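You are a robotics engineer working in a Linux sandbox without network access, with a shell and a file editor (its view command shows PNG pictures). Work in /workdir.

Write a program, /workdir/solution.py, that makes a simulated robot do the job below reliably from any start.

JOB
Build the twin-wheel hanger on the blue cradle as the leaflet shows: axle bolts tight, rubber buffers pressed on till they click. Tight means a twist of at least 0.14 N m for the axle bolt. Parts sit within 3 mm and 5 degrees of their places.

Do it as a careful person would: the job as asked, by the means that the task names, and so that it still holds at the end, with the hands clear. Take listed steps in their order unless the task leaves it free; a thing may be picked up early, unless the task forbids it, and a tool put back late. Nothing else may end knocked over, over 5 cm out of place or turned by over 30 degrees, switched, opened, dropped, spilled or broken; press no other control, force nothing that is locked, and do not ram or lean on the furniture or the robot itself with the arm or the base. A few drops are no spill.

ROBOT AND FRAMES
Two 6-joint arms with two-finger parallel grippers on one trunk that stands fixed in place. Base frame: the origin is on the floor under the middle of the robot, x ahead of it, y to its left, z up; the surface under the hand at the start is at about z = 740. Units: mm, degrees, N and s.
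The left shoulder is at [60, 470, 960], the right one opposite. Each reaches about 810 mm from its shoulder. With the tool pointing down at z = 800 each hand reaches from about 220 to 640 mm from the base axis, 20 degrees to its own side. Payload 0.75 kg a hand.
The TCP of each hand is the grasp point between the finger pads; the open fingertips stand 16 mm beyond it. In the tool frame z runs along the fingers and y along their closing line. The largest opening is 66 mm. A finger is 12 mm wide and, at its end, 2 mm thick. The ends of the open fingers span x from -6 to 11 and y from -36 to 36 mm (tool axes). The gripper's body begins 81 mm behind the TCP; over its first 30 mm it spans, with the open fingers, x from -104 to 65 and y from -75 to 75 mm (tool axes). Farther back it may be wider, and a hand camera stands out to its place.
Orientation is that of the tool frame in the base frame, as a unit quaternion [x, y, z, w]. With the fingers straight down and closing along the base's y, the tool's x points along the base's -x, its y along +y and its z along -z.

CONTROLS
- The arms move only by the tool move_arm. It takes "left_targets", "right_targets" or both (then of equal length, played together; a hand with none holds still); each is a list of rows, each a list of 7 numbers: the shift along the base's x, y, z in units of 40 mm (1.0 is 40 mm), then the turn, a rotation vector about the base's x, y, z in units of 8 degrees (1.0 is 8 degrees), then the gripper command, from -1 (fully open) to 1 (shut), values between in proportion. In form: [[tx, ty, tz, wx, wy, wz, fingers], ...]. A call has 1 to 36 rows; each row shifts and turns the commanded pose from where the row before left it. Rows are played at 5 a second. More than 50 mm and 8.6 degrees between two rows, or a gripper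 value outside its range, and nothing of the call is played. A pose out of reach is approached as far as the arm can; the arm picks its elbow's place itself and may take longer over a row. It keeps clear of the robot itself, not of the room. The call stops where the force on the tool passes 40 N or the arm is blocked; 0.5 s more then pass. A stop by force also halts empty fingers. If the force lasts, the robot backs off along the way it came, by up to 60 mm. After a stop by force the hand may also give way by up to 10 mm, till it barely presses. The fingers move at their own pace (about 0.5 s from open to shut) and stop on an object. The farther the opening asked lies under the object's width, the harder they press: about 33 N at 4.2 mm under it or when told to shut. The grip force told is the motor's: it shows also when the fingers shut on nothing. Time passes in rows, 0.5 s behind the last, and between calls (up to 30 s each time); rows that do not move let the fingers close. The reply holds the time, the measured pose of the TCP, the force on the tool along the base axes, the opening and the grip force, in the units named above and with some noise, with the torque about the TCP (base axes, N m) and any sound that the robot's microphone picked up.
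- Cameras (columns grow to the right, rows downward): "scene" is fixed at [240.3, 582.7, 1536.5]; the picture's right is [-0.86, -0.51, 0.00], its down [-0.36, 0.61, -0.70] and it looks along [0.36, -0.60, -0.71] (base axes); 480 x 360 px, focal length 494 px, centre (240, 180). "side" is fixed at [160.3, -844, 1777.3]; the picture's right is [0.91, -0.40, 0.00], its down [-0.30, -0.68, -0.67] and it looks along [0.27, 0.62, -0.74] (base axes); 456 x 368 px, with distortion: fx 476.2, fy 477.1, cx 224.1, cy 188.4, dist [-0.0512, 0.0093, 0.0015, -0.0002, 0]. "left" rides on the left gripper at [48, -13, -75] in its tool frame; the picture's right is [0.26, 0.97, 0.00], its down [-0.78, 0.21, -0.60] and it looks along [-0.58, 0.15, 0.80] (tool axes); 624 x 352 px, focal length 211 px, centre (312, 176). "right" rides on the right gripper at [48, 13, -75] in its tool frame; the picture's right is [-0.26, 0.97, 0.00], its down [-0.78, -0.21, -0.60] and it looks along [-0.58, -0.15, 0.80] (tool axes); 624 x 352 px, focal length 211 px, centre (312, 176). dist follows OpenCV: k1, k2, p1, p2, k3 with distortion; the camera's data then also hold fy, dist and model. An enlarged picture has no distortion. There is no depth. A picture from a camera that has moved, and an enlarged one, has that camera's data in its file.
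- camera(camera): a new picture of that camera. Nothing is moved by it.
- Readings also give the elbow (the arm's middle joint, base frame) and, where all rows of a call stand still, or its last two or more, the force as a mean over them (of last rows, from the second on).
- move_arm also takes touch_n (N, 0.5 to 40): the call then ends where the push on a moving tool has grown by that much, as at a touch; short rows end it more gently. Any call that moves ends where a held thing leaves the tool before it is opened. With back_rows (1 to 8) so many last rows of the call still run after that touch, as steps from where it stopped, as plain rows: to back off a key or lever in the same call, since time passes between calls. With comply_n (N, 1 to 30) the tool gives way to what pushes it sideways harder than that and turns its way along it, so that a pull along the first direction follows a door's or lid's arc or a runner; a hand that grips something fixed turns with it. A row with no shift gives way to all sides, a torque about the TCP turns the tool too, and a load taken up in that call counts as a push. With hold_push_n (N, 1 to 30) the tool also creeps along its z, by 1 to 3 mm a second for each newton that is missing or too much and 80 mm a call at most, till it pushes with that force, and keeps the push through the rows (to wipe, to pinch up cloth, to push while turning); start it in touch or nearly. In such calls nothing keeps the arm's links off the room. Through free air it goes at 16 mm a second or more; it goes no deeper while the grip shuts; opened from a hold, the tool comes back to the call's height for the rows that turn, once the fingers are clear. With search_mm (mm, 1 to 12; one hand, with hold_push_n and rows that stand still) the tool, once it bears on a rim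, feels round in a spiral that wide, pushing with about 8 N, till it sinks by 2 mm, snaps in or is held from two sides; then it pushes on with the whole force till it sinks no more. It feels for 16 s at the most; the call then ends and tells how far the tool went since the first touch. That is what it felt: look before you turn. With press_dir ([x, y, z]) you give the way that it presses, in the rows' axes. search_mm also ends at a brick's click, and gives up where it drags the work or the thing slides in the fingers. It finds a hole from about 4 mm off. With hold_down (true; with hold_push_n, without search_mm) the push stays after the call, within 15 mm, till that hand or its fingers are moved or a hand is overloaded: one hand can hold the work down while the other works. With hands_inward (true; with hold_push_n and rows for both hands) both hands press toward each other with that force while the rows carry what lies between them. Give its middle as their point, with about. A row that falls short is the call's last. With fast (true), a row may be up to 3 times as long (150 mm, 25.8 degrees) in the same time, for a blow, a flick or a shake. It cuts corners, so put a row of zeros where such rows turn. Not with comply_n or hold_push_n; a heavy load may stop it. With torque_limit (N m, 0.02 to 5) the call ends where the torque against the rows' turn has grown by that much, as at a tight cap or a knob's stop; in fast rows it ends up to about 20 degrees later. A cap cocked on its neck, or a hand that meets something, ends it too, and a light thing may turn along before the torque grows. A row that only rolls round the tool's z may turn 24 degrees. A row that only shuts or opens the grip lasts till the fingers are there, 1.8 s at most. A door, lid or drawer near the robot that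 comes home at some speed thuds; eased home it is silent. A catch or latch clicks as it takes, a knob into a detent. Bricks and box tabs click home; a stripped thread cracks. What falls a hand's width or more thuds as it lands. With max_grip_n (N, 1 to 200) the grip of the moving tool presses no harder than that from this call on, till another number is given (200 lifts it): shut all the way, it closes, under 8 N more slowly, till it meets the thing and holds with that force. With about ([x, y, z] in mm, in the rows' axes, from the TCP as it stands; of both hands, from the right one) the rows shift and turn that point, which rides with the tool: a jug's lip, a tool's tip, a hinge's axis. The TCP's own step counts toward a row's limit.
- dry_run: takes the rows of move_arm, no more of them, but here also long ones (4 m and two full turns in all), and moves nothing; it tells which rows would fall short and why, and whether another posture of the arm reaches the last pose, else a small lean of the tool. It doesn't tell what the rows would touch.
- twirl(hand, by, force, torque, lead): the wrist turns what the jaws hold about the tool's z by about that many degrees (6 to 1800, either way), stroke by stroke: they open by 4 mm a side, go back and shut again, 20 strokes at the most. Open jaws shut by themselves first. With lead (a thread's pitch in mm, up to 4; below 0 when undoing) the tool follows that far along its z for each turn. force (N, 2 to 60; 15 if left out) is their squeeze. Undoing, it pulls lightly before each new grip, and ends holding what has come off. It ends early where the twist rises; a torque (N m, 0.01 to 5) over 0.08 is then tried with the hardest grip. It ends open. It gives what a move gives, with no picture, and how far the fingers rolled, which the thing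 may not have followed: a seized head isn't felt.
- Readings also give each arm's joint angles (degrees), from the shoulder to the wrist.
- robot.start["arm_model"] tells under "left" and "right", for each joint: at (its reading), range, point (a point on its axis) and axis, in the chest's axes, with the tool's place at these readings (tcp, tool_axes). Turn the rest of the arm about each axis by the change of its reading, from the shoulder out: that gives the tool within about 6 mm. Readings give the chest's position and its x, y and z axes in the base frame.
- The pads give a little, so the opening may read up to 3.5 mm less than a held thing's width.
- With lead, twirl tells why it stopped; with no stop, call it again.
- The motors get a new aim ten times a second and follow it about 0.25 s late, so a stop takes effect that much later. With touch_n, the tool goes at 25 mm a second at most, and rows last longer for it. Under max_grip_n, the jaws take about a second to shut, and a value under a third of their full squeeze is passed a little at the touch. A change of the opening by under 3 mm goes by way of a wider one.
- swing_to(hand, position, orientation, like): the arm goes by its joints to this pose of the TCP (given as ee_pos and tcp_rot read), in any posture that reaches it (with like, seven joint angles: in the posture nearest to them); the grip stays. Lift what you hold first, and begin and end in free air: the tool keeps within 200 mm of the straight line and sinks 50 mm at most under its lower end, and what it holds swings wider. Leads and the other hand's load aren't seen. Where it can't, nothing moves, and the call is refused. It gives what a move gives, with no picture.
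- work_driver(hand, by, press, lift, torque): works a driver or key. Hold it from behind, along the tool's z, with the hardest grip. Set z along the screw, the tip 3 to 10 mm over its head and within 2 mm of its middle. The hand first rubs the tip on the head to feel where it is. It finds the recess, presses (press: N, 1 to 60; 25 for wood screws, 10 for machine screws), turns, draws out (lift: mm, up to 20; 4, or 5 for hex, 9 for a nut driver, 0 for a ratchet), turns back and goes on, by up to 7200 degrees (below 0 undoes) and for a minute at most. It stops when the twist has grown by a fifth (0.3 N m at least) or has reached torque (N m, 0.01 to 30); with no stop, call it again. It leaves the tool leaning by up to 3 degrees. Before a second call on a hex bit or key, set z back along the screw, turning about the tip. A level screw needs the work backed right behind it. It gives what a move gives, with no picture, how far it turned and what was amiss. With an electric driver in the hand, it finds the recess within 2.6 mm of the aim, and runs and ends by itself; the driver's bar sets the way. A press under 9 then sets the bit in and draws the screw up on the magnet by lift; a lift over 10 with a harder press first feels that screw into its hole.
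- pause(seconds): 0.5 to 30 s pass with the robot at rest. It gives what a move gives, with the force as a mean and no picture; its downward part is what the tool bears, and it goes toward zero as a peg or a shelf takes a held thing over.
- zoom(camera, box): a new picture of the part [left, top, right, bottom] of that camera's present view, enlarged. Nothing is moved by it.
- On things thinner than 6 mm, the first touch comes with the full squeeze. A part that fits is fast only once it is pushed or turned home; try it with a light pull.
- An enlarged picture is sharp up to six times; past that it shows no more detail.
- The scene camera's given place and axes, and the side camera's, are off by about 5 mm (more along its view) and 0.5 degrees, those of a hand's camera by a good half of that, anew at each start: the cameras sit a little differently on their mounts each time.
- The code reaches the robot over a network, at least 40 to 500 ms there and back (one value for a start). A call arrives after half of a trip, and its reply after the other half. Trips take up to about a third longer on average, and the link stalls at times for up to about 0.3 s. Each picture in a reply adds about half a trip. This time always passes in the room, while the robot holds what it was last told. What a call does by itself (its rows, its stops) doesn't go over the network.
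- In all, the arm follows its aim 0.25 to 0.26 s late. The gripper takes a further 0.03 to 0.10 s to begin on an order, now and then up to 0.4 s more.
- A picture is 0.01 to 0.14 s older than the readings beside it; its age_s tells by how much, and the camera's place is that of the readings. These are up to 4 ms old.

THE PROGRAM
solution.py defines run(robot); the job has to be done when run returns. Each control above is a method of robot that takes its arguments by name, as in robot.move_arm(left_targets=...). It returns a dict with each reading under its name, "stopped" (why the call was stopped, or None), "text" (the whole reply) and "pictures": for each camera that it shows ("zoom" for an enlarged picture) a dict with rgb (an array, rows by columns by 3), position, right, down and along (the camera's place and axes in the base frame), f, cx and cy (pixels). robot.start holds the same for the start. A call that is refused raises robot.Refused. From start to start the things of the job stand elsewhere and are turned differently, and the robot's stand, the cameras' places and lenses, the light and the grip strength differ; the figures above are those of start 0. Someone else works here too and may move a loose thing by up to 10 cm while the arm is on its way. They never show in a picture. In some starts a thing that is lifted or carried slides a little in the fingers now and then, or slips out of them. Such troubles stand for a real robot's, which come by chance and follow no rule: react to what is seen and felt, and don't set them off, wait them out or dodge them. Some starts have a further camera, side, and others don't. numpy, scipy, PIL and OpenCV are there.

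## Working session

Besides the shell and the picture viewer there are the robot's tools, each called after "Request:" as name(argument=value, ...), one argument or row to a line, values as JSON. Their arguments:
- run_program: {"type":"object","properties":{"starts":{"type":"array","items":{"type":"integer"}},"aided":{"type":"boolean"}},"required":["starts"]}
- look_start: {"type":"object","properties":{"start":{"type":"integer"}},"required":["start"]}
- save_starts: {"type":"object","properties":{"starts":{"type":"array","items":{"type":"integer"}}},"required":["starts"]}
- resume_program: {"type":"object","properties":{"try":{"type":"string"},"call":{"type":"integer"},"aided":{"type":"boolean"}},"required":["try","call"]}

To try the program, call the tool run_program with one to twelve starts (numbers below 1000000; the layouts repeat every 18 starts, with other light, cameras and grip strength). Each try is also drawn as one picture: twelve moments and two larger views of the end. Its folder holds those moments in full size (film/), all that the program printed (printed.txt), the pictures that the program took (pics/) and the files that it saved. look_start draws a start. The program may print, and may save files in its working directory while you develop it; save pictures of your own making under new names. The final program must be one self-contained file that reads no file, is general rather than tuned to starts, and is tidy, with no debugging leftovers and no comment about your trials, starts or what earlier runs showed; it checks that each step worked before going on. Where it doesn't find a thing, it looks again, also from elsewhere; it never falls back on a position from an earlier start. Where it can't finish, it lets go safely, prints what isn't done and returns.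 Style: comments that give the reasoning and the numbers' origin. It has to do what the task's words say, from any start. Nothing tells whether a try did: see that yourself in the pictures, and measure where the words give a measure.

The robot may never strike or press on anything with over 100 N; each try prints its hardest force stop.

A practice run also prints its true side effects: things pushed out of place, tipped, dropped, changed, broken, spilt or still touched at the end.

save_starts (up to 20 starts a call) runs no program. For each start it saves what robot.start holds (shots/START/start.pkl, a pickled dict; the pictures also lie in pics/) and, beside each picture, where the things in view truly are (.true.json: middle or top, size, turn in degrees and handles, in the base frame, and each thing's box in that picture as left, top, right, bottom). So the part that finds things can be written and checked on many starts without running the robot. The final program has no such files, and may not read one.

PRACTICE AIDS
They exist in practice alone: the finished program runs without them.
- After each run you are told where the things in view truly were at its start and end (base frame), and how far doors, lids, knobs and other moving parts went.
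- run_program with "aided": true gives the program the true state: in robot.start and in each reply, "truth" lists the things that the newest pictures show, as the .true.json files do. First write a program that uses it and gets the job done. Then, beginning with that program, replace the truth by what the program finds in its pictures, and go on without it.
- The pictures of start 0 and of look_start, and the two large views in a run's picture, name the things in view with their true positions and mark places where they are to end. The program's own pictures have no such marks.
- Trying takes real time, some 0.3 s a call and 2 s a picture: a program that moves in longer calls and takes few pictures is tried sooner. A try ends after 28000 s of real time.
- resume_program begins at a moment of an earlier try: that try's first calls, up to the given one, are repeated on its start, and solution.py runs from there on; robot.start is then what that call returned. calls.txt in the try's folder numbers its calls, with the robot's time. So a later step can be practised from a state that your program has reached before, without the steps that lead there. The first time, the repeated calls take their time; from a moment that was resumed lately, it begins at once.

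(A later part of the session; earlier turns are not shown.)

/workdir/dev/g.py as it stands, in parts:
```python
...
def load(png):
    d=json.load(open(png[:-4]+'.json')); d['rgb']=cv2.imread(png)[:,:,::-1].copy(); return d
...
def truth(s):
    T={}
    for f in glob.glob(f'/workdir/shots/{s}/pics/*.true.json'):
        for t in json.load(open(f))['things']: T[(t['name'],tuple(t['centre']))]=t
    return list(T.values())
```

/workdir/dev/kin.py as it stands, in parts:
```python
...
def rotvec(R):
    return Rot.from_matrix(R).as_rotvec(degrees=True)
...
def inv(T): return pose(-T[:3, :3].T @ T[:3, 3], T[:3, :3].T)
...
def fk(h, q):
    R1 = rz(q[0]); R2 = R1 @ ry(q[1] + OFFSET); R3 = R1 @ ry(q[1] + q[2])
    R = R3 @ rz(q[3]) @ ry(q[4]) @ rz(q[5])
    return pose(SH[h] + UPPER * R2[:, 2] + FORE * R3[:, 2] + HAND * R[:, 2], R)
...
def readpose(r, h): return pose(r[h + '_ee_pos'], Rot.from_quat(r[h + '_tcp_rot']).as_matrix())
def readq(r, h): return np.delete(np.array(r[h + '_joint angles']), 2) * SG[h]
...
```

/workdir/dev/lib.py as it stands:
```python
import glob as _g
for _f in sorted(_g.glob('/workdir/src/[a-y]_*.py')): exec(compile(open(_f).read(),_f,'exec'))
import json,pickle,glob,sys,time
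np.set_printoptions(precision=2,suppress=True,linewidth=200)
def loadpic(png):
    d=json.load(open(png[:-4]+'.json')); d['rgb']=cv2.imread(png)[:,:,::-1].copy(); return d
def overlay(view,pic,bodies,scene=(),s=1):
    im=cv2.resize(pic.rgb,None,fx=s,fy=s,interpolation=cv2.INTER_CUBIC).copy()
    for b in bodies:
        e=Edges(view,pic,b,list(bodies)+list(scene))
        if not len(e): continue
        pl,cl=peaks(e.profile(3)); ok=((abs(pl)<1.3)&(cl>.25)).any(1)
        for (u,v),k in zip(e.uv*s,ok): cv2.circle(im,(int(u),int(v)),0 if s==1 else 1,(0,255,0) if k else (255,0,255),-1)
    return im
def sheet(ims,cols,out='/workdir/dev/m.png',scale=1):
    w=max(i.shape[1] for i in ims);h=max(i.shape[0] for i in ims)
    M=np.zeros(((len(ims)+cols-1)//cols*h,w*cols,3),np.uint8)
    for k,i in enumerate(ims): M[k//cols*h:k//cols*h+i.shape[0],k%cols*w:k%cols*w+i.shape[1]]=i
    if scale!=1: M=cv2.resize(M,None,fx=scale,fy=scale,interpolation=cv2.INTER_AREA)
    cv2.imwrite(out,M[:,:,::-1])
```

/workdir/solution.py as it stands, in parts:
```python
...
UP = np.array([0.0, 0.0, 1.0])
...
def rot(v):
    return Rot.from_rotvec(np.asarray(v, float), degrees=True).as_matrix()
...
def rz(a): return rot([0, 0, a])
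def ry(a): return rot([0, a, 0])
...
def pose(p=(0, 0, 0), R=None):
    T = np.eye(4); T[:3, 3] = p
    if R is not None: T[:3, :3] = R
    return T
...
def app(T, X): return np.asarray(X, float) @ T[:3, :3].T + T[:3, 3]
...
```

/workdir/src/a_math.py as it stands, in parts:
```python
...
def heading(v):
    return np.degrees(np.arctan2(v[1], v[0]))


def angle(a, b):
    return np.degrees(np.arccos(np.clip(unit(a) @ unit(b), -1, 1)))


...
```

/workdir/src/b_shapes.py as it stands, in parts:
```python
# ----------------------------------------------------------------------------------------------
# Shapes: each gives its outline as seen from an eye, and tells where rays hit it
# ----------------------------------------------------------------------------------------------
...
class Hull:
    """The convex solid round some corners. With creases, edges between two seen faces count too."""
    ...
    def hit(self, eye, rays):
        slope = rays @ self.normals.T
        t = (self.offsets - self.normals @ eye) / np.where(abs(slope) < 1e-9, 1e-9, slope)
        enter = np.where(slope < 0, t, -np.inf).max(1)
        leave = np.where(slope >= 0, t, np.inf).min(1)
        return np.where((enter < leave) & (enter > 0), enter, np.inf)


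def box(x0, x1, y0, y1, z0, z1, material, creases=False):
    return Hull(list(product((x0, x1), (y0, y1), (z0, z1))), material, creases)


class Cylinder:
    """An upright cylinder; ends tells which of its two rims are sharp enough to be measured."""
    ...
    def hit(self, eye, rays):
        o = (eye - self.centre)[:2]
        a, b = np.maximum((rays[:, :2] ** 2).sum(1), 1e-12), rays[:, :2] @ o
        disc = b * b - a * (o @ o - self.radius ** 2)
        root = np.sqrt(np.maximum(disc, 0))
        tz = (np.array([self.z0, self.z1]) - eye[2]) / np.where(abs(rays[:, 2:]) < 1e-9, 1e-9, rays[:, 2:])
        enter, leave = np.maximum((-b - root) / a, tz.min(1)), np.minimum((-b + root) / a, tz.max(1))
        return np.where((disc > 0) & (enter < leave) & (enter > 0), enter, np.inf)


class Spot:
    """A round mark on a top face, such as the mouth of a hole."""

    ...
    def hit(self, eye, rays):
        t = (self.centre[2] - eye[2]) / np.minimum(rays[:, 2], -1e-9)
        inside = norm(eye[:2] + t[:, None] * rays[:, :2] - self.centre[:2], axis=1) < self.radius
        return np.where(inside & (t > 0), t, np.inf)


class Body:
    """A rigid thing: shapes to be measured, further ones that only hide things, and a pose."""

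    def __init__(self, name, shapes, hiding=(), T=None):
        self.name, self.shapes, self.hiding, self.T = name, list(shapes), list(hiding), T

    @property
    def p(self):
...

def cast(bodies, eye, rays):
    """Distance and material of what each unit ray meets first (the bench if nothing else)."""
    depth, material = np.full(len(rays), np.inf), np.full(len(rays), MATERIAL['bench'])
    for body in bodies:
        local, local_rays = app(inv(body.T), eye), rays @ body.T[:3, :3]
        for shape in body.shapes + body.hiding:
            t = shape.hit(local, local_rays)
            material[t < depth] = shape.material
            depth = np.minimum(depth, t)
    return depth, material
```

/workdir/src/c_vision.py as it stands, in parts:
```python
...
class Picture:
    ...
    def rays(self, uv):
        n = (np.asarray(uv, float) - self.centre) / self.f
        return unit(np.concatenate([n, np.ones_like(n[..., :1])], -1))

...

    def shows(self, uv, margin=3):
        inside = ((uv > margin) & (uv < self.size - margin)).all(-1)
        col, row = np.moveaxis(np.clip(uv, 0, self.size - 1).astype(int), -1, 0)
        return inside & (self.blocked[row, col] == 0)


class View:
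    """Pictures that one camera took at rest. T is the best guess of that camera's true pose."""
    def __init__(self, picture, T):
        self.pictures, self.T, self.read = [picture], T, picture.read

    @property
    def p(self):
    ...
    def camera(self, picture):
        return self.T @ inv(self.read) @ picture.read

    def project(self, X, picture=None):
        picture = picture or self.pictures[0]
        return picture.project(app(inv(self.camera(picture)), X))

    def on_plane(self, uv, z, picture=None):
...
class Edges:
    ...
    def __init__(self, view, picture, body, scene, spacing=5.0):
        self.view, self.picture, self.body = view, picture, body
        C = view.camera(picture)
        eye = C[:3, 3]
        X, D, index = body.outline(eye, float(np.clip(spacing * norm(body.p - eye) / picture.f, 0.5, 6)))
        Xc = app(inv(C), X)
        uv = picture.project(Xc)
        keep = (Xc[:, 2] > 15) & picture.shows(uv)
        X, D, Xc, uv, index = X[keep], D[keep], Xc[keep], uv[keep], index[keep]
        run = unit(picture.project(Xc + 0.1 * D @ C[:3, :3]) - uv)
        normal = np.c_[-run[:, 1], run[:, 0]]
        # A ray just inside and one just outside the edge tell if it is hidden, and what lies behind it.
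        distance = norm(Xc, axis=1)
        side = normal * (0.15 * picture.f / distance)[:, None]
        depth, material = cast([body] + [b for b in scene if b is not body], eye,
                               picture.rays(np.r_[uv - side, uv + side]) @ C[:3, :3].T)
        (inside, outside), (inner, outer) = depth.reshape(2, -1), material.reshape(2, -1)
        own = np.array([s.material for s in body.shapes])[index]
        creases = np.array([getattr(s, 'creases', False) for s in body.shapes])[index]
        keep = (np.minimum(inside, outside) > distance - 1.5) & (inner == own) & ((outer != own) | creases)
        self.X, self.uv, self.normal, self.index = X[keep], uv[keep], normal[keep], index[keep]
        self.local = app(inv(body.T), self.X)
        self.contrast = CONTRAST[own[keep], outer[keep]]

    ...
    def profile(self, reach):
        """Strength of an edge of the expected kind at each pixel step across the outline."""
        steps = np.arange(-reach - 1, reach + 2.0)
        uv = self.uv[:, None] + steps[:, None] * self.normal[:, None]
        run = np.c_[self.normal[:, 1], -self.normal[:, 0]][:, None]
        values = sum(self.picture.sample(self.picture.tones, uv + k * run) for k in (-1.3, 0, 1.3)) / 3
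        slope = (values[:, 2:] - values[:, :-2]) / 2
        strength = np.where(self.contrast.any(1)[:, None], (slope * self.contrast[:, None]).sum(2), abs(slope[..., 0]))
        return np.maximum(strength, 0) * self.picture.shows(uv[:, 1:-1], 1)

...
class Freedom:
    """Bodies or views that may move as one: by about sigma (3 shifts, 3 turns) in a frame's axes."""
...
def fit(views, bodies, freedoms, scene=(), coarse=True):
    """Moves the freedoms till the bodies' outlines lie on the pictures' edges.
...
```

```bash
cd /workdir/dev; cat > an12.py <<'E'
from lib import *
import kin
for d in ('007_start0','007_start18','007_start36'):
  log=pickle.load(open(f'../runs/{d}/log.pkl','rb'))
  for h in ('left','right'):
    C=[inv(kin.readpose(l['r'],h))@Picture(l['p']).read for l in log if l['kind']=='pic' and l['h']==h and l['cam']==h]
    A=np.array([np.r_[c[:3,3],rotvec(c[:3,:3])] for c in C]); s=int(d.split('start')[1])
    p=loadpic(f'../runs/{d}/pics/000_{h}.png')
    print(d,h,A.mean(0),A.std(0),A[18:26,1])
print({k:v for k,v in log[5]['p'].items() if k!='rgb'} if 'p' in log[5] else {k:v for k,v in p.items() if k!='rgb'})
for s in range(18):
    st=pickle.load(open(f'../shots/{s}/start.pkl','rb'))
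    print(s,st['left_ee_pos'],st['right_ee_pos'],st['chest position'],(inv(kin.readpose(st,'right'))@Picture(st['pictures']['right']).read)[:3,3],st['left_joint angles'][3:])
E
python3 an12.py | sed 's/  */ /g'
```

```text
007_start0 left [ 48.27 -12.7 -74.57 -31.2 -24.01 72.39] [0.13 0.19 0.14 0.07 0.05 0.04] [-12.95 -13.02 -12.84 -12.91 -12.78 -12.78 -12.59 -12.59]
007_start0 right [ 48.19 11.94 -73.74 -25.67 -33.37 100.74] [0.51 0.39 0.24 0.07 0.05 0.05] [11.65 11.65 11.58 11.65 12.09 12.09 11.92 11.92]
007_start18 left [ 48.27 -12.82 -74.49 -31.19 -23.94 72.45] [0.16 0.19 0.17 0.06 0.07 0.04] [-12.77 -12.76 -12.7 -12.7 -13.02 -13.02 -13.07 -13.07]
007_start18 right [ 47.91 13.19 -73.83 -25.75 -33.4 100.79] [0.29 0.35 0.25 0.04 0.07 0.05] [13.37 13.37 13.44 13.44 13.14 13.14 13.23 13.23]
007_start36 left [ 48.2 -12.84 -74.56 -31.17 -23.98 72.41] [0.14 0.16 0.13 0.05 0.05 0.04] [-13.08 -13.01 -12.97 -12.97 -12.95 -12.95 -12.84 -12.77]
007_start36 right [ 48.84 13.19 -74.26 -25.64 -33.37 100.76] [0.21 0.33 0.2 0.07 0.04 0.04] [13.45 13.45 13.45 13.52 13.38 13.38 13.45 13.45]
{'position': [398.7, -275.2, 1050.7], 'right': [0.2518, 0.9677, -0.0144], 'down': [0.7872, -0.1962, 0.5845], 'along': [0.5629, -0.1585, -0.8112], 'f': 211.2, 'cx': 312.0, 'cy': 176.0, 'age_s': 0.045}
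0 [282.7, 59.9, 1053.8] [374.3, -311.2, 1041.1] [-0.1, -0.3, 960.0] [ 47.24 12.39 -73.85] [58.4, 0.1, 99.4, 61.2]
1 [351.6, 21.2, 999.0] [409.8, -273.8, 991.1] [-0.0, -0.0, 960.0] [ 47.83 12.4 -73.81] [37.1, 0.1, 102.1, 56.6]
2 [275.2, 90.3, 1056.8] [383.4, -161.3, 983.0] [-0.1, 0.0, 960.0] [ 48.43 12.2 -73.74] [68.7, 0.1, 96.2, 60.2]
3 [352.0, 8.0, 952.6] [333.9, -370.7, 1055.0] [-0.0, -0.0, 959.9] [ 49.05 13.35 -73.51] [42.1, 0.1, 95.1, 57.4]
4 [347.3, 63.2, 1007.5] [385.9, -229.3, 1038.7] [0.1, -0.2, 959.9] [ 47.66 11.99 -73.8 ] [55.9, 0.0, 95.0, 54.4]
5 [284.1, 56.5, 1081.1] [341.1, -242.0, 1071.9] [0.1, -0.0, 959.9] [ 48.56 13.56 -73.83] [49.1, 0.0, 106.2, 61.4]
6 [345.7, 74.1, 1035.1] [350.8, -226.6, 1042.9] [-0.0, 0.1, 960.1] [ 48.76 12.01 -73.78] [53.9, 0.0, 98.9, 53.9]
7 [330.8, 126.4, 1030.0] [360.7, -211.2, 1039.9] [-0.1, -0.1, 960.1] [ 47.41 13.24 -73.94] [73.8, 0.0, 91.1, 51.6]
8 [351.9, 20.1, 953.0] [353.1, -281.7, 1024.7] [0.1, -0.0, 960.1] [ 47.28 12.65 -73.69] [48.4, 0.1, 92.2, 56.7]
9 [351.4, 25.5, 953.5] [386.1, -346.9, 1022.4] [-0.1, -0.1, 960.1] [ 49.21 12.45 -73.8 ] [50.8, 0.1, 91.2, 56.4]
10 [277.2, 84.9, 1065.0] [399.4, -264.6, 1022.3] [-0.1, 0.2, 960.0] [ 47.56 12.3 -73.82] [64.9, 0.0, 98.4, 60.3]
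11 [351.1, 29.2, 953.0] [429.5, -376.8, 1080.6] [0.0, -0.1, 960.0] [ 47.1 13.2 -73.57] [52.4, 0.0, 90.5, 56.3]
12 [265.2, 116.0, 1077.0] [307.5, -175.9, 1065.2] [-0.0, -0.1, 959.9] [ 48.29 13.5 -74.14] [72.7, 0.1, 97.6, 59.6]
13 [351.8, 25.4, 952.6] [450.1, -392.9, 1057.3] [-0.1, 0.0, 960.0] [ 47.99 13.39 -74. ] [50.7, 0.0, 91.2, 56.5]
14 [369.5, 195.5, 1003.1] [319.7, -149.7, 1041.6] [0.1, -0.2, 959.8] [ 47.45 13.45 -73.89] [85.5, -0.1, 83.7, 41.5]
15 [277.5, 83.2, 1074.4] [266.4, -113.0, 1075.2] [-0.1, -0.0, 959.9] [ 47.98 13.66 -73.78] [61.9, 0.0, 100.7, 60.4]
16 [351.8, 13.6, 952.8] [366.3, -322.4, 1004.7] [-0.1, 0.1, 960.0] [ 47.44 12.09 -73.75] [45.1, 0.0, 93.8, 57.0]
17 [283.1, 58.3, 1051.5] [462.0, -319.4, 1011.2] [-0.2, -0.1, 960.1] [ 48.16 13.55 -74.03] [58.2, 0.0, 99.3, 61.2]
```

```bash
cd /workdir/dev; cat > an12.py <<'E'
from lib import *
import kin
for d in ('007_start0','007_start18','007_start36'):
  log=pickle.load(open(f'../runs/{d}/log.pkl','rb'))
  for h in ('left','right'):
    L=[l for l in log if l['kind']=='pic' and l['h']==h and l['cam']==h]
    R=[kin.readpose(l['r'],h) for l in L]
    A=np.vstack([np.c_[T[:3,:3],np.eye(3)] for T in R]); y=np.concatenate([np.array(l['p']['position'])-T[:3,3] for l,T in zip(L,R)])
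    c=np.linalg.lstsq(np.r_[A,np.c_[np.zeros((3,3)),np.eye(3)*.1]],np.r_[y,0,0,0],rcond=None)[0]
    e=np.array([T[:3,3]-kin.fk(h,kin.readq(l['r'],h))[:3,3] for l,T in zip(L,R)])
    print(d,h,c,(A@c-y).reshape(-1,3).std(0),'ee-fk',e.mean(0))
E
python3 an12.py | sed 's/  */ /g'
```

```text
007_start0 left [ 48.25 -12.74 -74.63 0.04 0.03 -0.06] [0.17 0.15 0.14] ee-fk [ 0.12 0.07 -0.02]
007_start0 right [ 48.25 12.8 -74.74 1.06 -0.37 -0.94] [0.18 0.2 0.16] ee-fk [ 0.03 0.01 -0.06]
007_start18 left [ 48.22 -12.7 -74.47 -0.15 -0.05 0. ] [0.14 0.19 0.17] ee-fk [-0.04 -0.05 -0.06]
007_start18 right [ 48.18 12.74 -74.67 0.11 0.83 -0.7 ] [0.14 0.15 0.16] ee-fk [ 0.16 -0.08 -0.01]
007_start36 left [ 48.16 -12.78 -74.79 -0.02 -0.08 -0.24] [0.13 0.15 0.13] ee-fk [-0.02 -0.02 0. ]
007_start36 right [ 48.16 12.74 -74.76 -0.74 0. -0.72] [0.1 0.15 0.15] ee-fk [ 0.01 0.07 -0.06]
```

```bash
cd /workdir; python3 - <<'E'
s=open('src/b_shapes.py').read()
s=s.replace('''        return np.where((enter < leave) & (enter > 0), enter, np.inf)


def box(''','''        return np.where((enter < leave) & (enter > 0), enter, np.inf)

    def gap(self, X):
        return (X @ self.normals.T - self.offsets).max(1)


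def box(''')
s=s.replace('''        return np.where((disc > 0) & (enter < leave) & (enter > 0), enter, np.inf)
''','''        return np.where((disc > 0) & (enter < leave) & (enter > 0), enter, np.inf)

    def gap(self, X):
        return np.maximum(norm(X[:, :2] - self.centre[:2], axis=1) - self.radius, np.maximum(self.z0 - X[:, 2], X[:, 2] - self.z1))
''')
s=s.replace('''        return np.where(inside & (t > 0), t, np.inf)
''','''        return np.where(inside & (t > 0), t, np.inf)

    def gap(self, X):
        return norm(X - self.centre, axis=1)
''')
s=s.replace('''        self.name, self.shapes, self.hiding, self.T = name, list(shapes), list(hiding), T
''','''        self.name, self.shapes, self.hiding, self.T = name, list(shapes), list(hiding), T
        self.held = False
''')
s=s.replace('''

def cast(bodies''','''
    def gap(self, X):
        """How far the nearest of these points is outside the body (a lower bound; below 0 inside)."""
        local = app(inv(self.T), X)
        return min(shape.gap(local).min() for shape in self.shapes + self.hiding)


def cast(bodies''')
s=s.replace("# Shapes: each gives its outline as seen from an eye, and tells where rays hit it","# Shapes: each gives its outline as seen from an eye, where rays hit it and how far points are from it")
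open('src/b_shapes.py','w').write(s)
s=open('src/c_vision.py').read()
s=s.replace('''    def shows(self, uv, margin=3):
        inside = ((uv > margin) & (uv < self.size - margin)).all(-1)
        col, row = np.moveaxis(np.clip(uv, 0, self.size - 1).astype(int), -1, 0)
        return inside & (self.blocked[row, col] == 0)
''','''    def shows(self, uv, margin=3, over_fingers=False):
        inside = ((uv > margin) & (uv < self.size - margin)).all(-1)
        col, row = np.moveaxis(np.clip(uv, 0, self.size - 1).astype(int), -1, 0)
        return inside & (over_fingers | (self.blocked[row, col] == 0))
''')
s=s.replace('''        self.pictures, self.T, self.read = [picture], T, picture.read
''','''        self.pictures, self.T, self.read = [picture], T, picture.read
        self.fingers = []       # posed in the camera's frame
''')
s=s.replace('''    def project(self, X, picture=None):
        picture = picture or self.pictures[0]
        return picture.project(app(inv(self.camera(picture)), X))
''','''    def mask_fingers(self, picture):
        step = 4
        uv = np.stack(np.meshgrid(*[np.arange(step / 2, n, step) for n in picture.size]), -1)
        depth, _ = cast(self.fingers, np.zeros(3), picture.rays(uv.reshape(-1, 2)))
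        mask = cv2.resize(np.isfinite(depth).reshape(uv.shape[:2]).astype(np.uint8), picture.rgb.shape[1::-1],
                          interpolation=cv2.INTER_NEAREST)
        picture.blocked = cv2.dilate(mask, np.ones((2 * step + 1, 2 * step + 1), np.uint8))

    def project(self, X, picture=None):
        picture = picture or self.pictures[0]
        return picture.project(app(inv(self.camera(picture)), X))
''')
s=s.replace("keep = (Xc[:, 2] > 15) & picture.shows(uv)","keep = (Xc[:, 2] > 15) & picture.shows(uv, 3, body.held)")
s=s.replace('''        depth, material = cast([body] + [b for b in scene if b is not body], eye,
''','''        fingers = [Body(f.name, f.shapes, f.hiding, view.T @ f.T) for f in view.fingers if body.held]
        depth, material = cast([body] + [b for b in scene if b is not body] + fingers, eye,
''')
s=s.replace("self.picture.shows(uv[:, 1:-1], 1)","self.picture.shows(uv[:, 1:-1], 1, self.body.held)")
open('src/c_vision.py','w').write(s)
E
cat > src/d_things.py <<'E'


# ----------------------------------------------------------------------------------------------
# The things of the job. Sizes were measured in enlarged pictures; each origin is on the underside.
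# ----------------------------------------------------------------------------------------------

BENCH = 740.0
CRADLE_TOP = 14.0
PINS, PIN_TOP = (-25.0, -67.2), 9.0         # x on the cradle; height over its top
FRAME_SEAT = pose([45.0, 0, CRADLE_TOP])    # the frame's origin (middle of its crossbar) on the cradle
PLATE, FORK_UNDER, FORK_TOP, STUD_TOP = 4.0, 23.4, 27.2, 15.5
AXLE_Y, STUD_Y = 50.0, 108.5
SIDES = dict(left=1, right=-1)


def make_cradle():
    z = CRADLE_TOP
    shapes = [box(-90, 89, -122, 122, 0, z, 'blue')]
    shapes += [box(-40, 21, s * 21.5, s * 79.6, z, z + PLATE, 'wood') for s in (1, -1)]
    shapes += [Cylinder(x, 0, 3.4, z + PIN_TOP - 0.1, z + PIN_TOP, 'steel', (False, True)) for x in PINS]
    return Body('cradle', shapes, [Cylinder(x, 0, 4.8, z, z + PIN_TOP - 3, 'steel') for x in PINS])


def make_frame():
    shapes = [box(-22, 22, -118, 118, 0, PLATE, 'dark'), box(-130, -22, -18, 18, 0, PLATE, 'dark')]
    shapes += [Spot(x - FRAME_SEAT[0, 3], 0, 5.35, PLATE, 'steel') for x in PINS]
    for s in (1, -1):
        y0, y1 = s * AXLE_Y - 13, s * AXLE_Y + 13
        shapes += [box(-13, 33, y0, y1, FORK_UNDER, FORK_TOP, 'dark', True), box(29, 33, y0, y1, 0, FORK_UNDER, 'dark'),
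                   box(22, 29, y0, y1, 0, PLATE, 'dark'), Spot(0, s * AXLE_Y, 7.1, FORK_TOP, 'steel'),
                   Spot(0, s * AXLE_Y, 3.85, PLATE, 'hole'), Cylinder(0, s * STUD_Y, 3, PLATE, STUD_TOP, 'steel')]
    return Body('frame', shapes)


# Where the small parts stand on their board: x along it and the height of their undersides.
ON_BOARD, BOARD_ROWS = dict(bush=(25, 20), washer=(-25, 29), buffer=(-75, 20)), (26, -26)


def make_board():
    shapes = [box(-100, 100, -52, 52, 0, 20, 'wood')] + [Spot(75, y, 4.1, 20, 'hole') for y in BOARD_ROWS]
    x, z = ON_BOARD['washer']
    return Body('board', shapes, [Cylinder(x, y, 9, 20, z, 'wood') for y in BOARD_ROWS])


def hexagon(across_flats, z):
    return [(*rz(60 * k)[:2, 0] * across_flats / 2 / np.cos(30 * RAD), z) for k in range(6)]


class Part(Body):
    """A round part, upright when its z points up. The fingers hold it at the height grip, where it is
    width wide, and reach below under that height."""

    def __init__(self, name):
        if name == 'wheel':         # the upper lip of the grooved rim
            self.height, self.grip, self.width, self.below = 18.0, 16.5, 56.0, 10.0
            shapes = [Cylinder(0, 0, 28, 15, 18, 'white', (False, True)), Cylinder(0, 0, 28, 0, 3, 'white', (True, False))]
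            hiding = [Cylinder(0, 0, 24, 3, 15, 'white')]
        elif name == 'bush':        # the flange
            self.height, self.grip, self.width, self.below = 27.0, 25.5, 22.0, 6.0
            shapes = [Cylinder(0, 0, 11, 24, 27, 'brass', creases=True), Cylinder(0, 0, 5.8, 0, 24, 'brass'), Spot(0, 0, 4.2, 27, 'hole')]
            hiding = []
        elif name == 'washer':
            self.height, self.grip, self.width, self.below = 2.0, 1.0, 22.0, 3.0
            shapes, hiding = [Cylinder(0, 0, 11, 0, 2, 'zinc'), Spot(0, 0, 4.3, 2, 'hole')], []
        elif name == 'bolt':        # the head, across its corners
            self.height, self.grip, self.width, self.below = 42.0, 36.0, 22.0, 4.0
            shapes = [Hull(hexagon(19, 30.5) + hexagon(19, 41.2), 'steel', True), Cylinder(0, 0, 4, 0.6, 30.5, 'steel', (False, False)),
                      Cylinder(0, 0, 3.5, 0, 0.6, 'steel', (True, False))]
            hiding = []
        else:
            self.height, self.grip, self.width, self.below = 19.0, 13.0, 18.0, 6.0
            shapes = [Cylinder(0, 0, 9, 0, 17.5, 'red', (True, False)), Cylinder(0, 0, 7.5, 17.5, 19, 'red', (False, True))]
            hiding = []
        super().__init__(name, shapes, hiding)

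    @property
    def middle(self):
        return app(self.T, [0, 0, self.height / 2])


# Cross-sections of a finger in the tool's frame: z, then x from and to, and y from and to, counted from
# half the opening. The first two span its wedge, whose inner face falls back by 4.6 degrees.
TIP_Z, TIP_X = 16.0, (-2.2, 7.7)
FINGER_WEDGE = [(TIP_Z, *TIP_X, 0.15, 1.8), (-58, -25.7, 23.3, 6.15, 31.8)]
FINGER_ROOT = [(-40, -21, 21, 4, 26), (-47, -23, 27, 4, 28), (-53, -25, 30, 4, 30), (-80, -25, 30, 4, 38)]


def make_fingers(opening, tool):
    def hull(sections, side):
        return Hull([(x, side * y, z) for z, x0, x1, y0, y1 in sections for x in (x0, x1) for y in (y0, y1)], 'black')
    return [Body('finger', [hull(FINGER_WEDGE, s)], [hull(FINGER_ROOT, s)], tool @ pose([0, s * opening / 2, 0])) for s in (1, -1)]
E
cat > src/e_arm.py <<'E'


# ----------------------------------------------------------------------------------------------
# The arms
# ----------------------------------------------------------------------------------------------

# Links as in robot.start["arm_model"]. The upper arm has a kink of 59.55 mm.
UPPER_ARM, KINK, FOREARM, HAND = np.hypot(300, 59.55), np.degrees(np.arctan2(59.55, 300)), 300.0, 199.75
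# The joints' ranges less a margin for their lag; the wrist keeps clear of its singular, straight pose.
LOWEST, HIGHEST = np.array([-150, -80, 28, -165, 12, -165]), np.array([150, 66.5, 165, 165, 120, 165])
SOFTNESS = np.array([0.3, 0.21, 0.16, 0.7, 0.58, 5.5])      # degrees for each N m, from pressing on the bench
FULLY_OPEN = 66.0


def chain(q):
    """A point on each joint's axis, the axes and the tool's pose, all from the shoulder."""
    waist = rz(q[0])
    forearm = waist @ ry(q[1] + q[2])
    rolled = forearm @ rz(q[3])
    R = rolled @ ry(q[4]) @ rz(q[5])
    elbow = UPPER_ARM * (waist @ ry(q[1] + KINK))[:, 2]
    wrist = elbow + FOREARM * forearm[:, 2]
    return (np.array([0 * UP, 0 * UP, elbow, wrist, wrist, wrist]),
            np.array([UP, waist[:, 1], waist[:, 1], forearm[:, 2], rolled[:, 1], R[:, 2]]), pose(wrist + HAND * R[:, 2], R))


def jacobian(q, point=(0, 0, 0)):
    """The shift (mm) of a point in the tool's frame and the tool's turn, for each degree of each joint."""
    points, axes, T = chain(q)
    return np.r_[np.cross(axes, app(T, point) - points).T * RAD, axes.T]


def joints_for(T):
    """The elbow-up joint angles for a tool pose given from the shoulder; out of reach the arm is straight."""
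    wrist = T[:3, 3] - HAND * T[:3, 2]
    d, slope = norm(wrist), angle(UP, wrist)
    a, b = (np.degrees(np.arccos(np.clip((m * m + d * d - n * n) / (2 * m * d), -1, 1)))
            for m, n in ((UPPER_ARM, FOREARM), (FOREARM, UPPER_ARM)))
    M = (rz(heading(wrist)) @ ry(slope + b)).T @ T[:3, :3]
    return np.array([heading(wrist), slope - a - KINK, a + b + KINK, heading(M[:, 2]), angle(UP, M[:, 2]), heading([-M[2, 0], M[2, 1]])])


def tool_axes(azimuth, lean):
    """Fingers down, closing level, their tips swung by lean toward the azimuth; the camera is behind them."""
    return rz(azimuth) @ ry(180 - lean)


def pose_error(wanted, actual, point=(0, 0, 0)):
    return np.r_[app(wanted, point) - app(actual, point), rotvec(wanted[:3, :3] @ actual[:3, :3].T)]


class Trouble(Exception):
    """Something did not go as planned; the step may be tried again."""


class Arm:
    """One arm, moved by true poses.

    Two errors lie between a command and the truth. The joints lag behind their aims by their sag and by a
    band of friction: both are learnt from the readings (lag) and added to each command. The readings are
    off by joint offsets, which the hand's camera measures (offsets, shift), and by a small rest that holds
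    only near the last picture (local)."""

    def __init__(self, robot, side):
        self.robot, self.side = robot, side
        self.shoulder = np.round(robot.start['chest position']) + [60, 470 * SIDES[side], 0]
        self.offsets, self.shift, self.local, self.sightings = np.zeros(6), np.zeros(3), np.eye(4), []
        self.lag = np.r_[np.zeros(6), 0.22, 0.85, 0.36, 0.12, 0.05, 0.3]
        self.lag_doubt = np.diag(np.r_[0.1, 0.4, 0.4, 0.3, 0.3, 0.3, 0.08, 0.12, 0.12, 0.06, 0.04, 0.08]) ** 2
        self.way, self.opening, self.load = np.zeros(6), FULLY_OPEN, 0.0
        self.part = self.in_hand = self.aim = None
        self.take(robot.start)
        self.mount = inv(self.read) @ Picture(robot.start['pictures'][side]).read

    # ---- readings and the model ----

    def take(self, reply):
        self.read = pose(reply[self.side + '_ee_pos'], Rotation.from_quat(reply[self.side + '_tcp_rot']).as_matrix())
        self.q = joints_for(pose(-self.shoulder) @ self.read)
        self.width = reply[self.side + '_gripper_width']
        self.force = np.array(reply[self.side + '_wrist_force'])
        self.moment = np.array(reply[self.side + '_moment'])
        self.text = reply['text']
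        self.carry_along()

    def carry_along(self):
        if self.part:
            self.part.T = self.T @ self.in_hand

    def model(self, q):
        return pose(self.shoulder + self.shift) @ chain(q + self.offsets)[2]

    @property
    def T(self):
        return self.local @ self.model(self.q)

    def joints(self, T):
        return joints_for(pose(-self.shoulder - self.shift) @ inv(self.local) @ T) - self.offsets

    def sag(self, q, push=0.0):
        """How far the aims must lie from the joints to bear the arm and its load, and to push down (N)."""
        points, axes, T = chain(q)
        elbow, wrist = points[2], points[3]
        # Weights in N with their places and the number of joints that bear them.
        weights = ((6.0, elbow * 2 / 3, 2), (5.6, (elbow + wrist) / 2, 3), (7.5, app(T, [-20, 0, -100]), 6),
                   (self.load - push, app(T, [0, 0, 10]), 6))
        return SOFTNESS * sum(w / 1000 * (np.cross(p - points, UP) * axes).sum(1) * (np.arange(6) < n) for w, p, n in weights)

    def aim_for(self, q, push=0.0):
        return q + self.sag(q, push) + self.lag[:6] + self.way * self.lag[6:]

    def learn_lag(self, travelled):
        """A Kalman step on the joints that were at an edge of their band. Aims jitter by 0.7 mm and 0.25 degrees."""
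        self.lag_doubt[:6, :6] += np.diag([0.3, 1, 1, 1, 1, 1]) * 0.2 ** 2 * min(0.02 + travelled / 150, 1)
        use = (abs(self.way) == 1) | (np.arange(6) >= 3)
        to_joints = np.linalg.inv(jacobian(self.q))
        noise = to_joints @ np.diag([0.7] * 3 + [0.25] * 3) ** 2 @ to_joints.T + 0.07 ** 2 * np.eye(6)
        H = np.c_[np.eye(6), np.diag(self.way)][use]
        gain = self.lag_doubt @ H.T @ np.linalg.inv(H @ self.lag_doubt @ H.T + noise[use][:, use])
        self.lag += gain @ np.clip(self.aim - self.aim_for(self.q), -1, 1)[use]
        self.lag_doubt -= gain @ H @ self.lag_doubt

    # ---- commands ----

    def swing(self, q):
        """Goes to these joints by an absolute command; rows are relative, so this tells where the aim is."""
        aim = q + self.sag(q) + self.lag[:6]
        T = pose(self.shoulder) @ chain(aim)[2]
        like = np.insert(aim * ([-1, 1, 1, -1, 1, -1] if self.side == 'left' else 1), 2, 0)
        self.take(self.robot.swing_to(hand=self.side, position=T[:3, 3].tolist(), like=like.tolist(),
                                      orientation=Rotation.from_matrix(T[:3, :3]).as_quat().tolist()))
        self.aim, self.way = aim, np.zeros(6)

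    def play(self, aims, openings=None, **options):
        """Plays a row for each aim (more if it is too long for one)."""
        poses, rows = [chain(u)[2] for u in [self.aim, *aims]], []
        for a, b, opening in zip(poses, poses[1:], openings or [self.opening] * len(aims)):
            step = pose_error(b, a)
            n = int(max(norm(step[:3]) / 48, norm(step[3:]) / 8.4)) + 1
            rows += [[*(step[:3] / n / 40).tolist(), *(step[3:] / n / 8).tolist(), float(np.clip(1 - 2 * opening / FULLY_OPEN, -1, 1))]] * n
            self.opening = opening
        self.aim = aims[-1]
        for i in range(0, len(rows), 36):
            reply = self.robot.move_arm(**{self.side + '_targets': rows[i:i + 36]}, **options)
            self.take(reply)
            if reply['stopped']:
                self.aim = None
                raise Trouble(f"the {self.side} arm was stopped: {reply['stopped']}")

    def aims_along(self, path, push=0.0):
        """Aims that take the joints along a path; each is put at the edge of its band that it moves toward."""
        aims, rest = [], self.q.copy()
        for q in path:
            moving = abs(q - rest) > 0.08
            self.way, rest = np.where(moving, np.sign(q - rest), self.way), np.where(moving, q, rest)
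            aims.append(self.aim_for(q, push))
        return aims

    def follow(self, path, speed=40.0, learn=True, opening=None):
        """Along a path of joint angles at up to speed mm a row, easing out so that nothing overshoots."""
        path = np.array([self.q, *path])
        poses = [chain(q)[2] for q in path]
        steps = [pose_error(b, a) for a, b in zip(poses, poses[1:])]
        length = np.cumsum([0] + [max(norm(s[:3]), 5 * norm(s[3:]), 4.5 * abs(d).max(), 1e-6) for s, d in zip(steps, np.diff(path, axis=0))])
        marks, step = [length[-1]], min(speed, 5.0)
        while marks[0] > 1.3 * step:
            marks.insert(0, marks[0] - step)
            step = min(speed, 2.5 * step)
        self.opening = self.opening if opening is None else opening
        aims = self.aims_along(np.array([np.interp(marks, length, joint) for joint in path.T]).T)
        self.play(aims + aims[-1:] * int(length[-1] > 40))
        if learn:
            self.learn_lag(length[-1])

    def line(self, goal, start=None):
        """Joint angles along the straight way to a pose."""
        start = self.T if start is None else start
        step = pose_error(goal, start)
        n = int(max(norm(step[:3]) / 10, norm(step[3:]) / 4)) + 1
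        return [self.joints(pose(start[:3, 3] + step[:3] * s, rot(step[3:] * s) @ start[:3, :3])) for s in np.arange(1, n + 1) / n]

    def nudge(self, goal, point, push=0.0, learn=True):
        """One small step that brings a point of the tool to its goal. A big joint that would have to turn
        back, across its band, is left at rest where the others can do without it."""
        scale = np.array([0.2] * 3 + [1.0] * 3)
        A, error = jacobian(self.q, point) / scale[:, None], pose_error(goal, self.T, point) / scale
        best = None
        for rests in product((False, True), repeat=3):
            free = ~np.r_[rests, False, False, False]
            step = np.zeros(6)
            step[free] = np.linalg.solve(A[:, free].T @ A[:, free] + 0.1 * np.eye(free.sum()), A[:, free].T @ error)
            cost = ((A @ step - error) ** 2).sum() + 0.7 * (step * self.way < 0)[:3].sum()
            if best is None or cost < best[0]:
                best = cost, step
        step = best[1]
        # A joint that is to rest is aimed a little inside its band, so that jitter doesn't carry it on.
        self.way = np.where(abs(step) > [0.01, 0.01, 0.01, 0.04, 0.04, 0.1], np.sign(step), 0.6 * np.sign(self.way))
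        self.play([self.aim_for(self.q + step, push)])
        if learn:
            self.learn_lag(norm(error[:3] * scale[:3]))

    def settle(self, goal, point=(0, 0, TIP_Z), within=0.5, tries=6):
        for _ in range(tries):
            error = pose_error(goal, self.T, point)
            if norm(error[:2]) < within and abs(error[2]) < 2 * within and norm(error[3:]) < 1.5:
                break
            self.nudge(goal, point)

    def set_fingers(self, opening, **options):
        self.play([self.aim] * 2, [opening] * 2, **options)

    # ---- the hand's camera ----

    def look(self, *spots):
        """A picture, and an enlarged one of each spot (centre, radius)."""
        view = View(Picture(self.robot.camera(camera=self.side)['pictures'][self.side]), self.T @ self.mount)
        view.q, view.opening, view.fingers = self.q, self.width, make_fingers(self.width, inv(self.mount))
        view.mask_fingers(view.pictures[0])
        for centre, radius in spots:
            self.enlarge(view, centre, radius)
        return view

    def enlarge(self, view, centre, radius):
        wide = view.pictures[0]
        depth = max(app(inv(view.T), centre)[2], 20)
        half = wide.size / 2 * np.clip(2.3 * radius * wide.f / depth / wide.size[1], 1 / 6, 0.8)     # sharp up to six times
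        middle = np.clip(view.project(centre), half, wide.size - half)
        reply = self.robot.zoom(camera=self.side, box=np.r_[middle - half, middle + half].tolist())
        view.pictures.append(Picture(reply['pictures']['zoom']))
        view.mask_fingers(view.pictures[-1])

    def find_mount(self, views):
        """The camera sits some mm off its given place on the hand: the fingers in its pictures tell where."""
        fingers = make_fingers(views[0].opening, np.eye(4))
        pictures = [picture for view in views for picture in view.pictures]
        seen = [View(picture, self.mount.copy()) for picture in pictures]
        for finger in fingers:
            finger.held = True
        found = fit(seen, fingers, [Freedom(seen, [2.5, 2.5, 2.5, 0.25, 0.25, 0.25])])
        if min(share for share, _ in found.values()) < 0.5:
            raise Trouble(f'the {self.side} fingers are not to be made out')
        self.mount = seen[0].T
        for view in views:
            view.T, view.fingers = self.model(view.q) @ self.mount, make_fingers(view.opening, inv(self.mount))
            for picture in view.pictures:
                view.mask_fingers(picture)

    def believe(self, view):
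        """From here on the tool is taken to be where this view, after its fit, puts it."""
        self.local = view.T @ inv(self.mount) @ inv(self.model(view.q))
        self.carry_along()
E
cat > dev/build.py <<'E'
import sys,glob
parts=[open(f).read() for f in sorted(glob.glob('/workdir/src/[a-z]_*.py'))]+[open('/workdir/dev/'+f).read() for f in sys.argv[1:]]
open('/workdir/solution.py','w').write(''.join(parts))
compile(''.join(parts),'s','exec')
E
cat > dev/x.py <<'E'

import pickle,time
def run(robot):
  LOG=dict(views=[],moves=[])
  try:
    arms=[Arm(robot,s) for s in SIDES]
    for A in arms:
        s=SIDES[A.side]
        A.swing(A.joints(pose([320,470*s,1000],tool_axes(0,0))))
    for A in arms:
        s=SIDES[A.side]; y=260 if s>0 else -170
        for i,(x,lean) in enumerate(((330,-5),(420,5),(500,15))):
            G=pose([x,y,1000],tool_axes(-15*s,lean)); A.follow([A.joints(G)])
            print(A.side,pose_error(G,A.T).round(1),A.lag.round(2))
            v=A.look(*([(app(A.T,[0,0,5]),25)] if i==0 else [])); LOG['views'].append((A.side,v.q,v.opening,A.mount,[dict(rgb=p.rgb,f=p.f,cx=p.centre[0],cy=p.centre[1],position=p.read[:3,3],right=p.read[:3,0],down=p.read[:3,1],along=p.read[:3,2]) for p in v.pictures]))
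        if s>0:
          for p,lean in (([520,60,850],25),([540,20,840],40)):
            G=pose(p,tool_axes(-42,lean)); A.follow([A.joints(G)]); e=[pose_error(G,A.T,(0,0,16))]
            for k in range(4): A.nudge(G,(0,0,16)); e.append(pose_error(G,A.T,(0,0,16)))
            for k in range(5): G=pose([0,0,-1.5])@G; A.nudge(G,(0,0,16)); e.append(pose_error(G,A.T,(0,0,16)))
            LOG['moves'].append(np.array(e))
          A.follow([A.joints(pose([450,200,1000],tool_axes(-30,10)))])
        A.follow([A.joints(pose([320,470*s,1000],tool_axes(0,0)))])
  finally:
    pickle.dump(LOG,open('log.pkl','wb'))
E
python3 dev/build.py x.py
```

```text
(no output)
```

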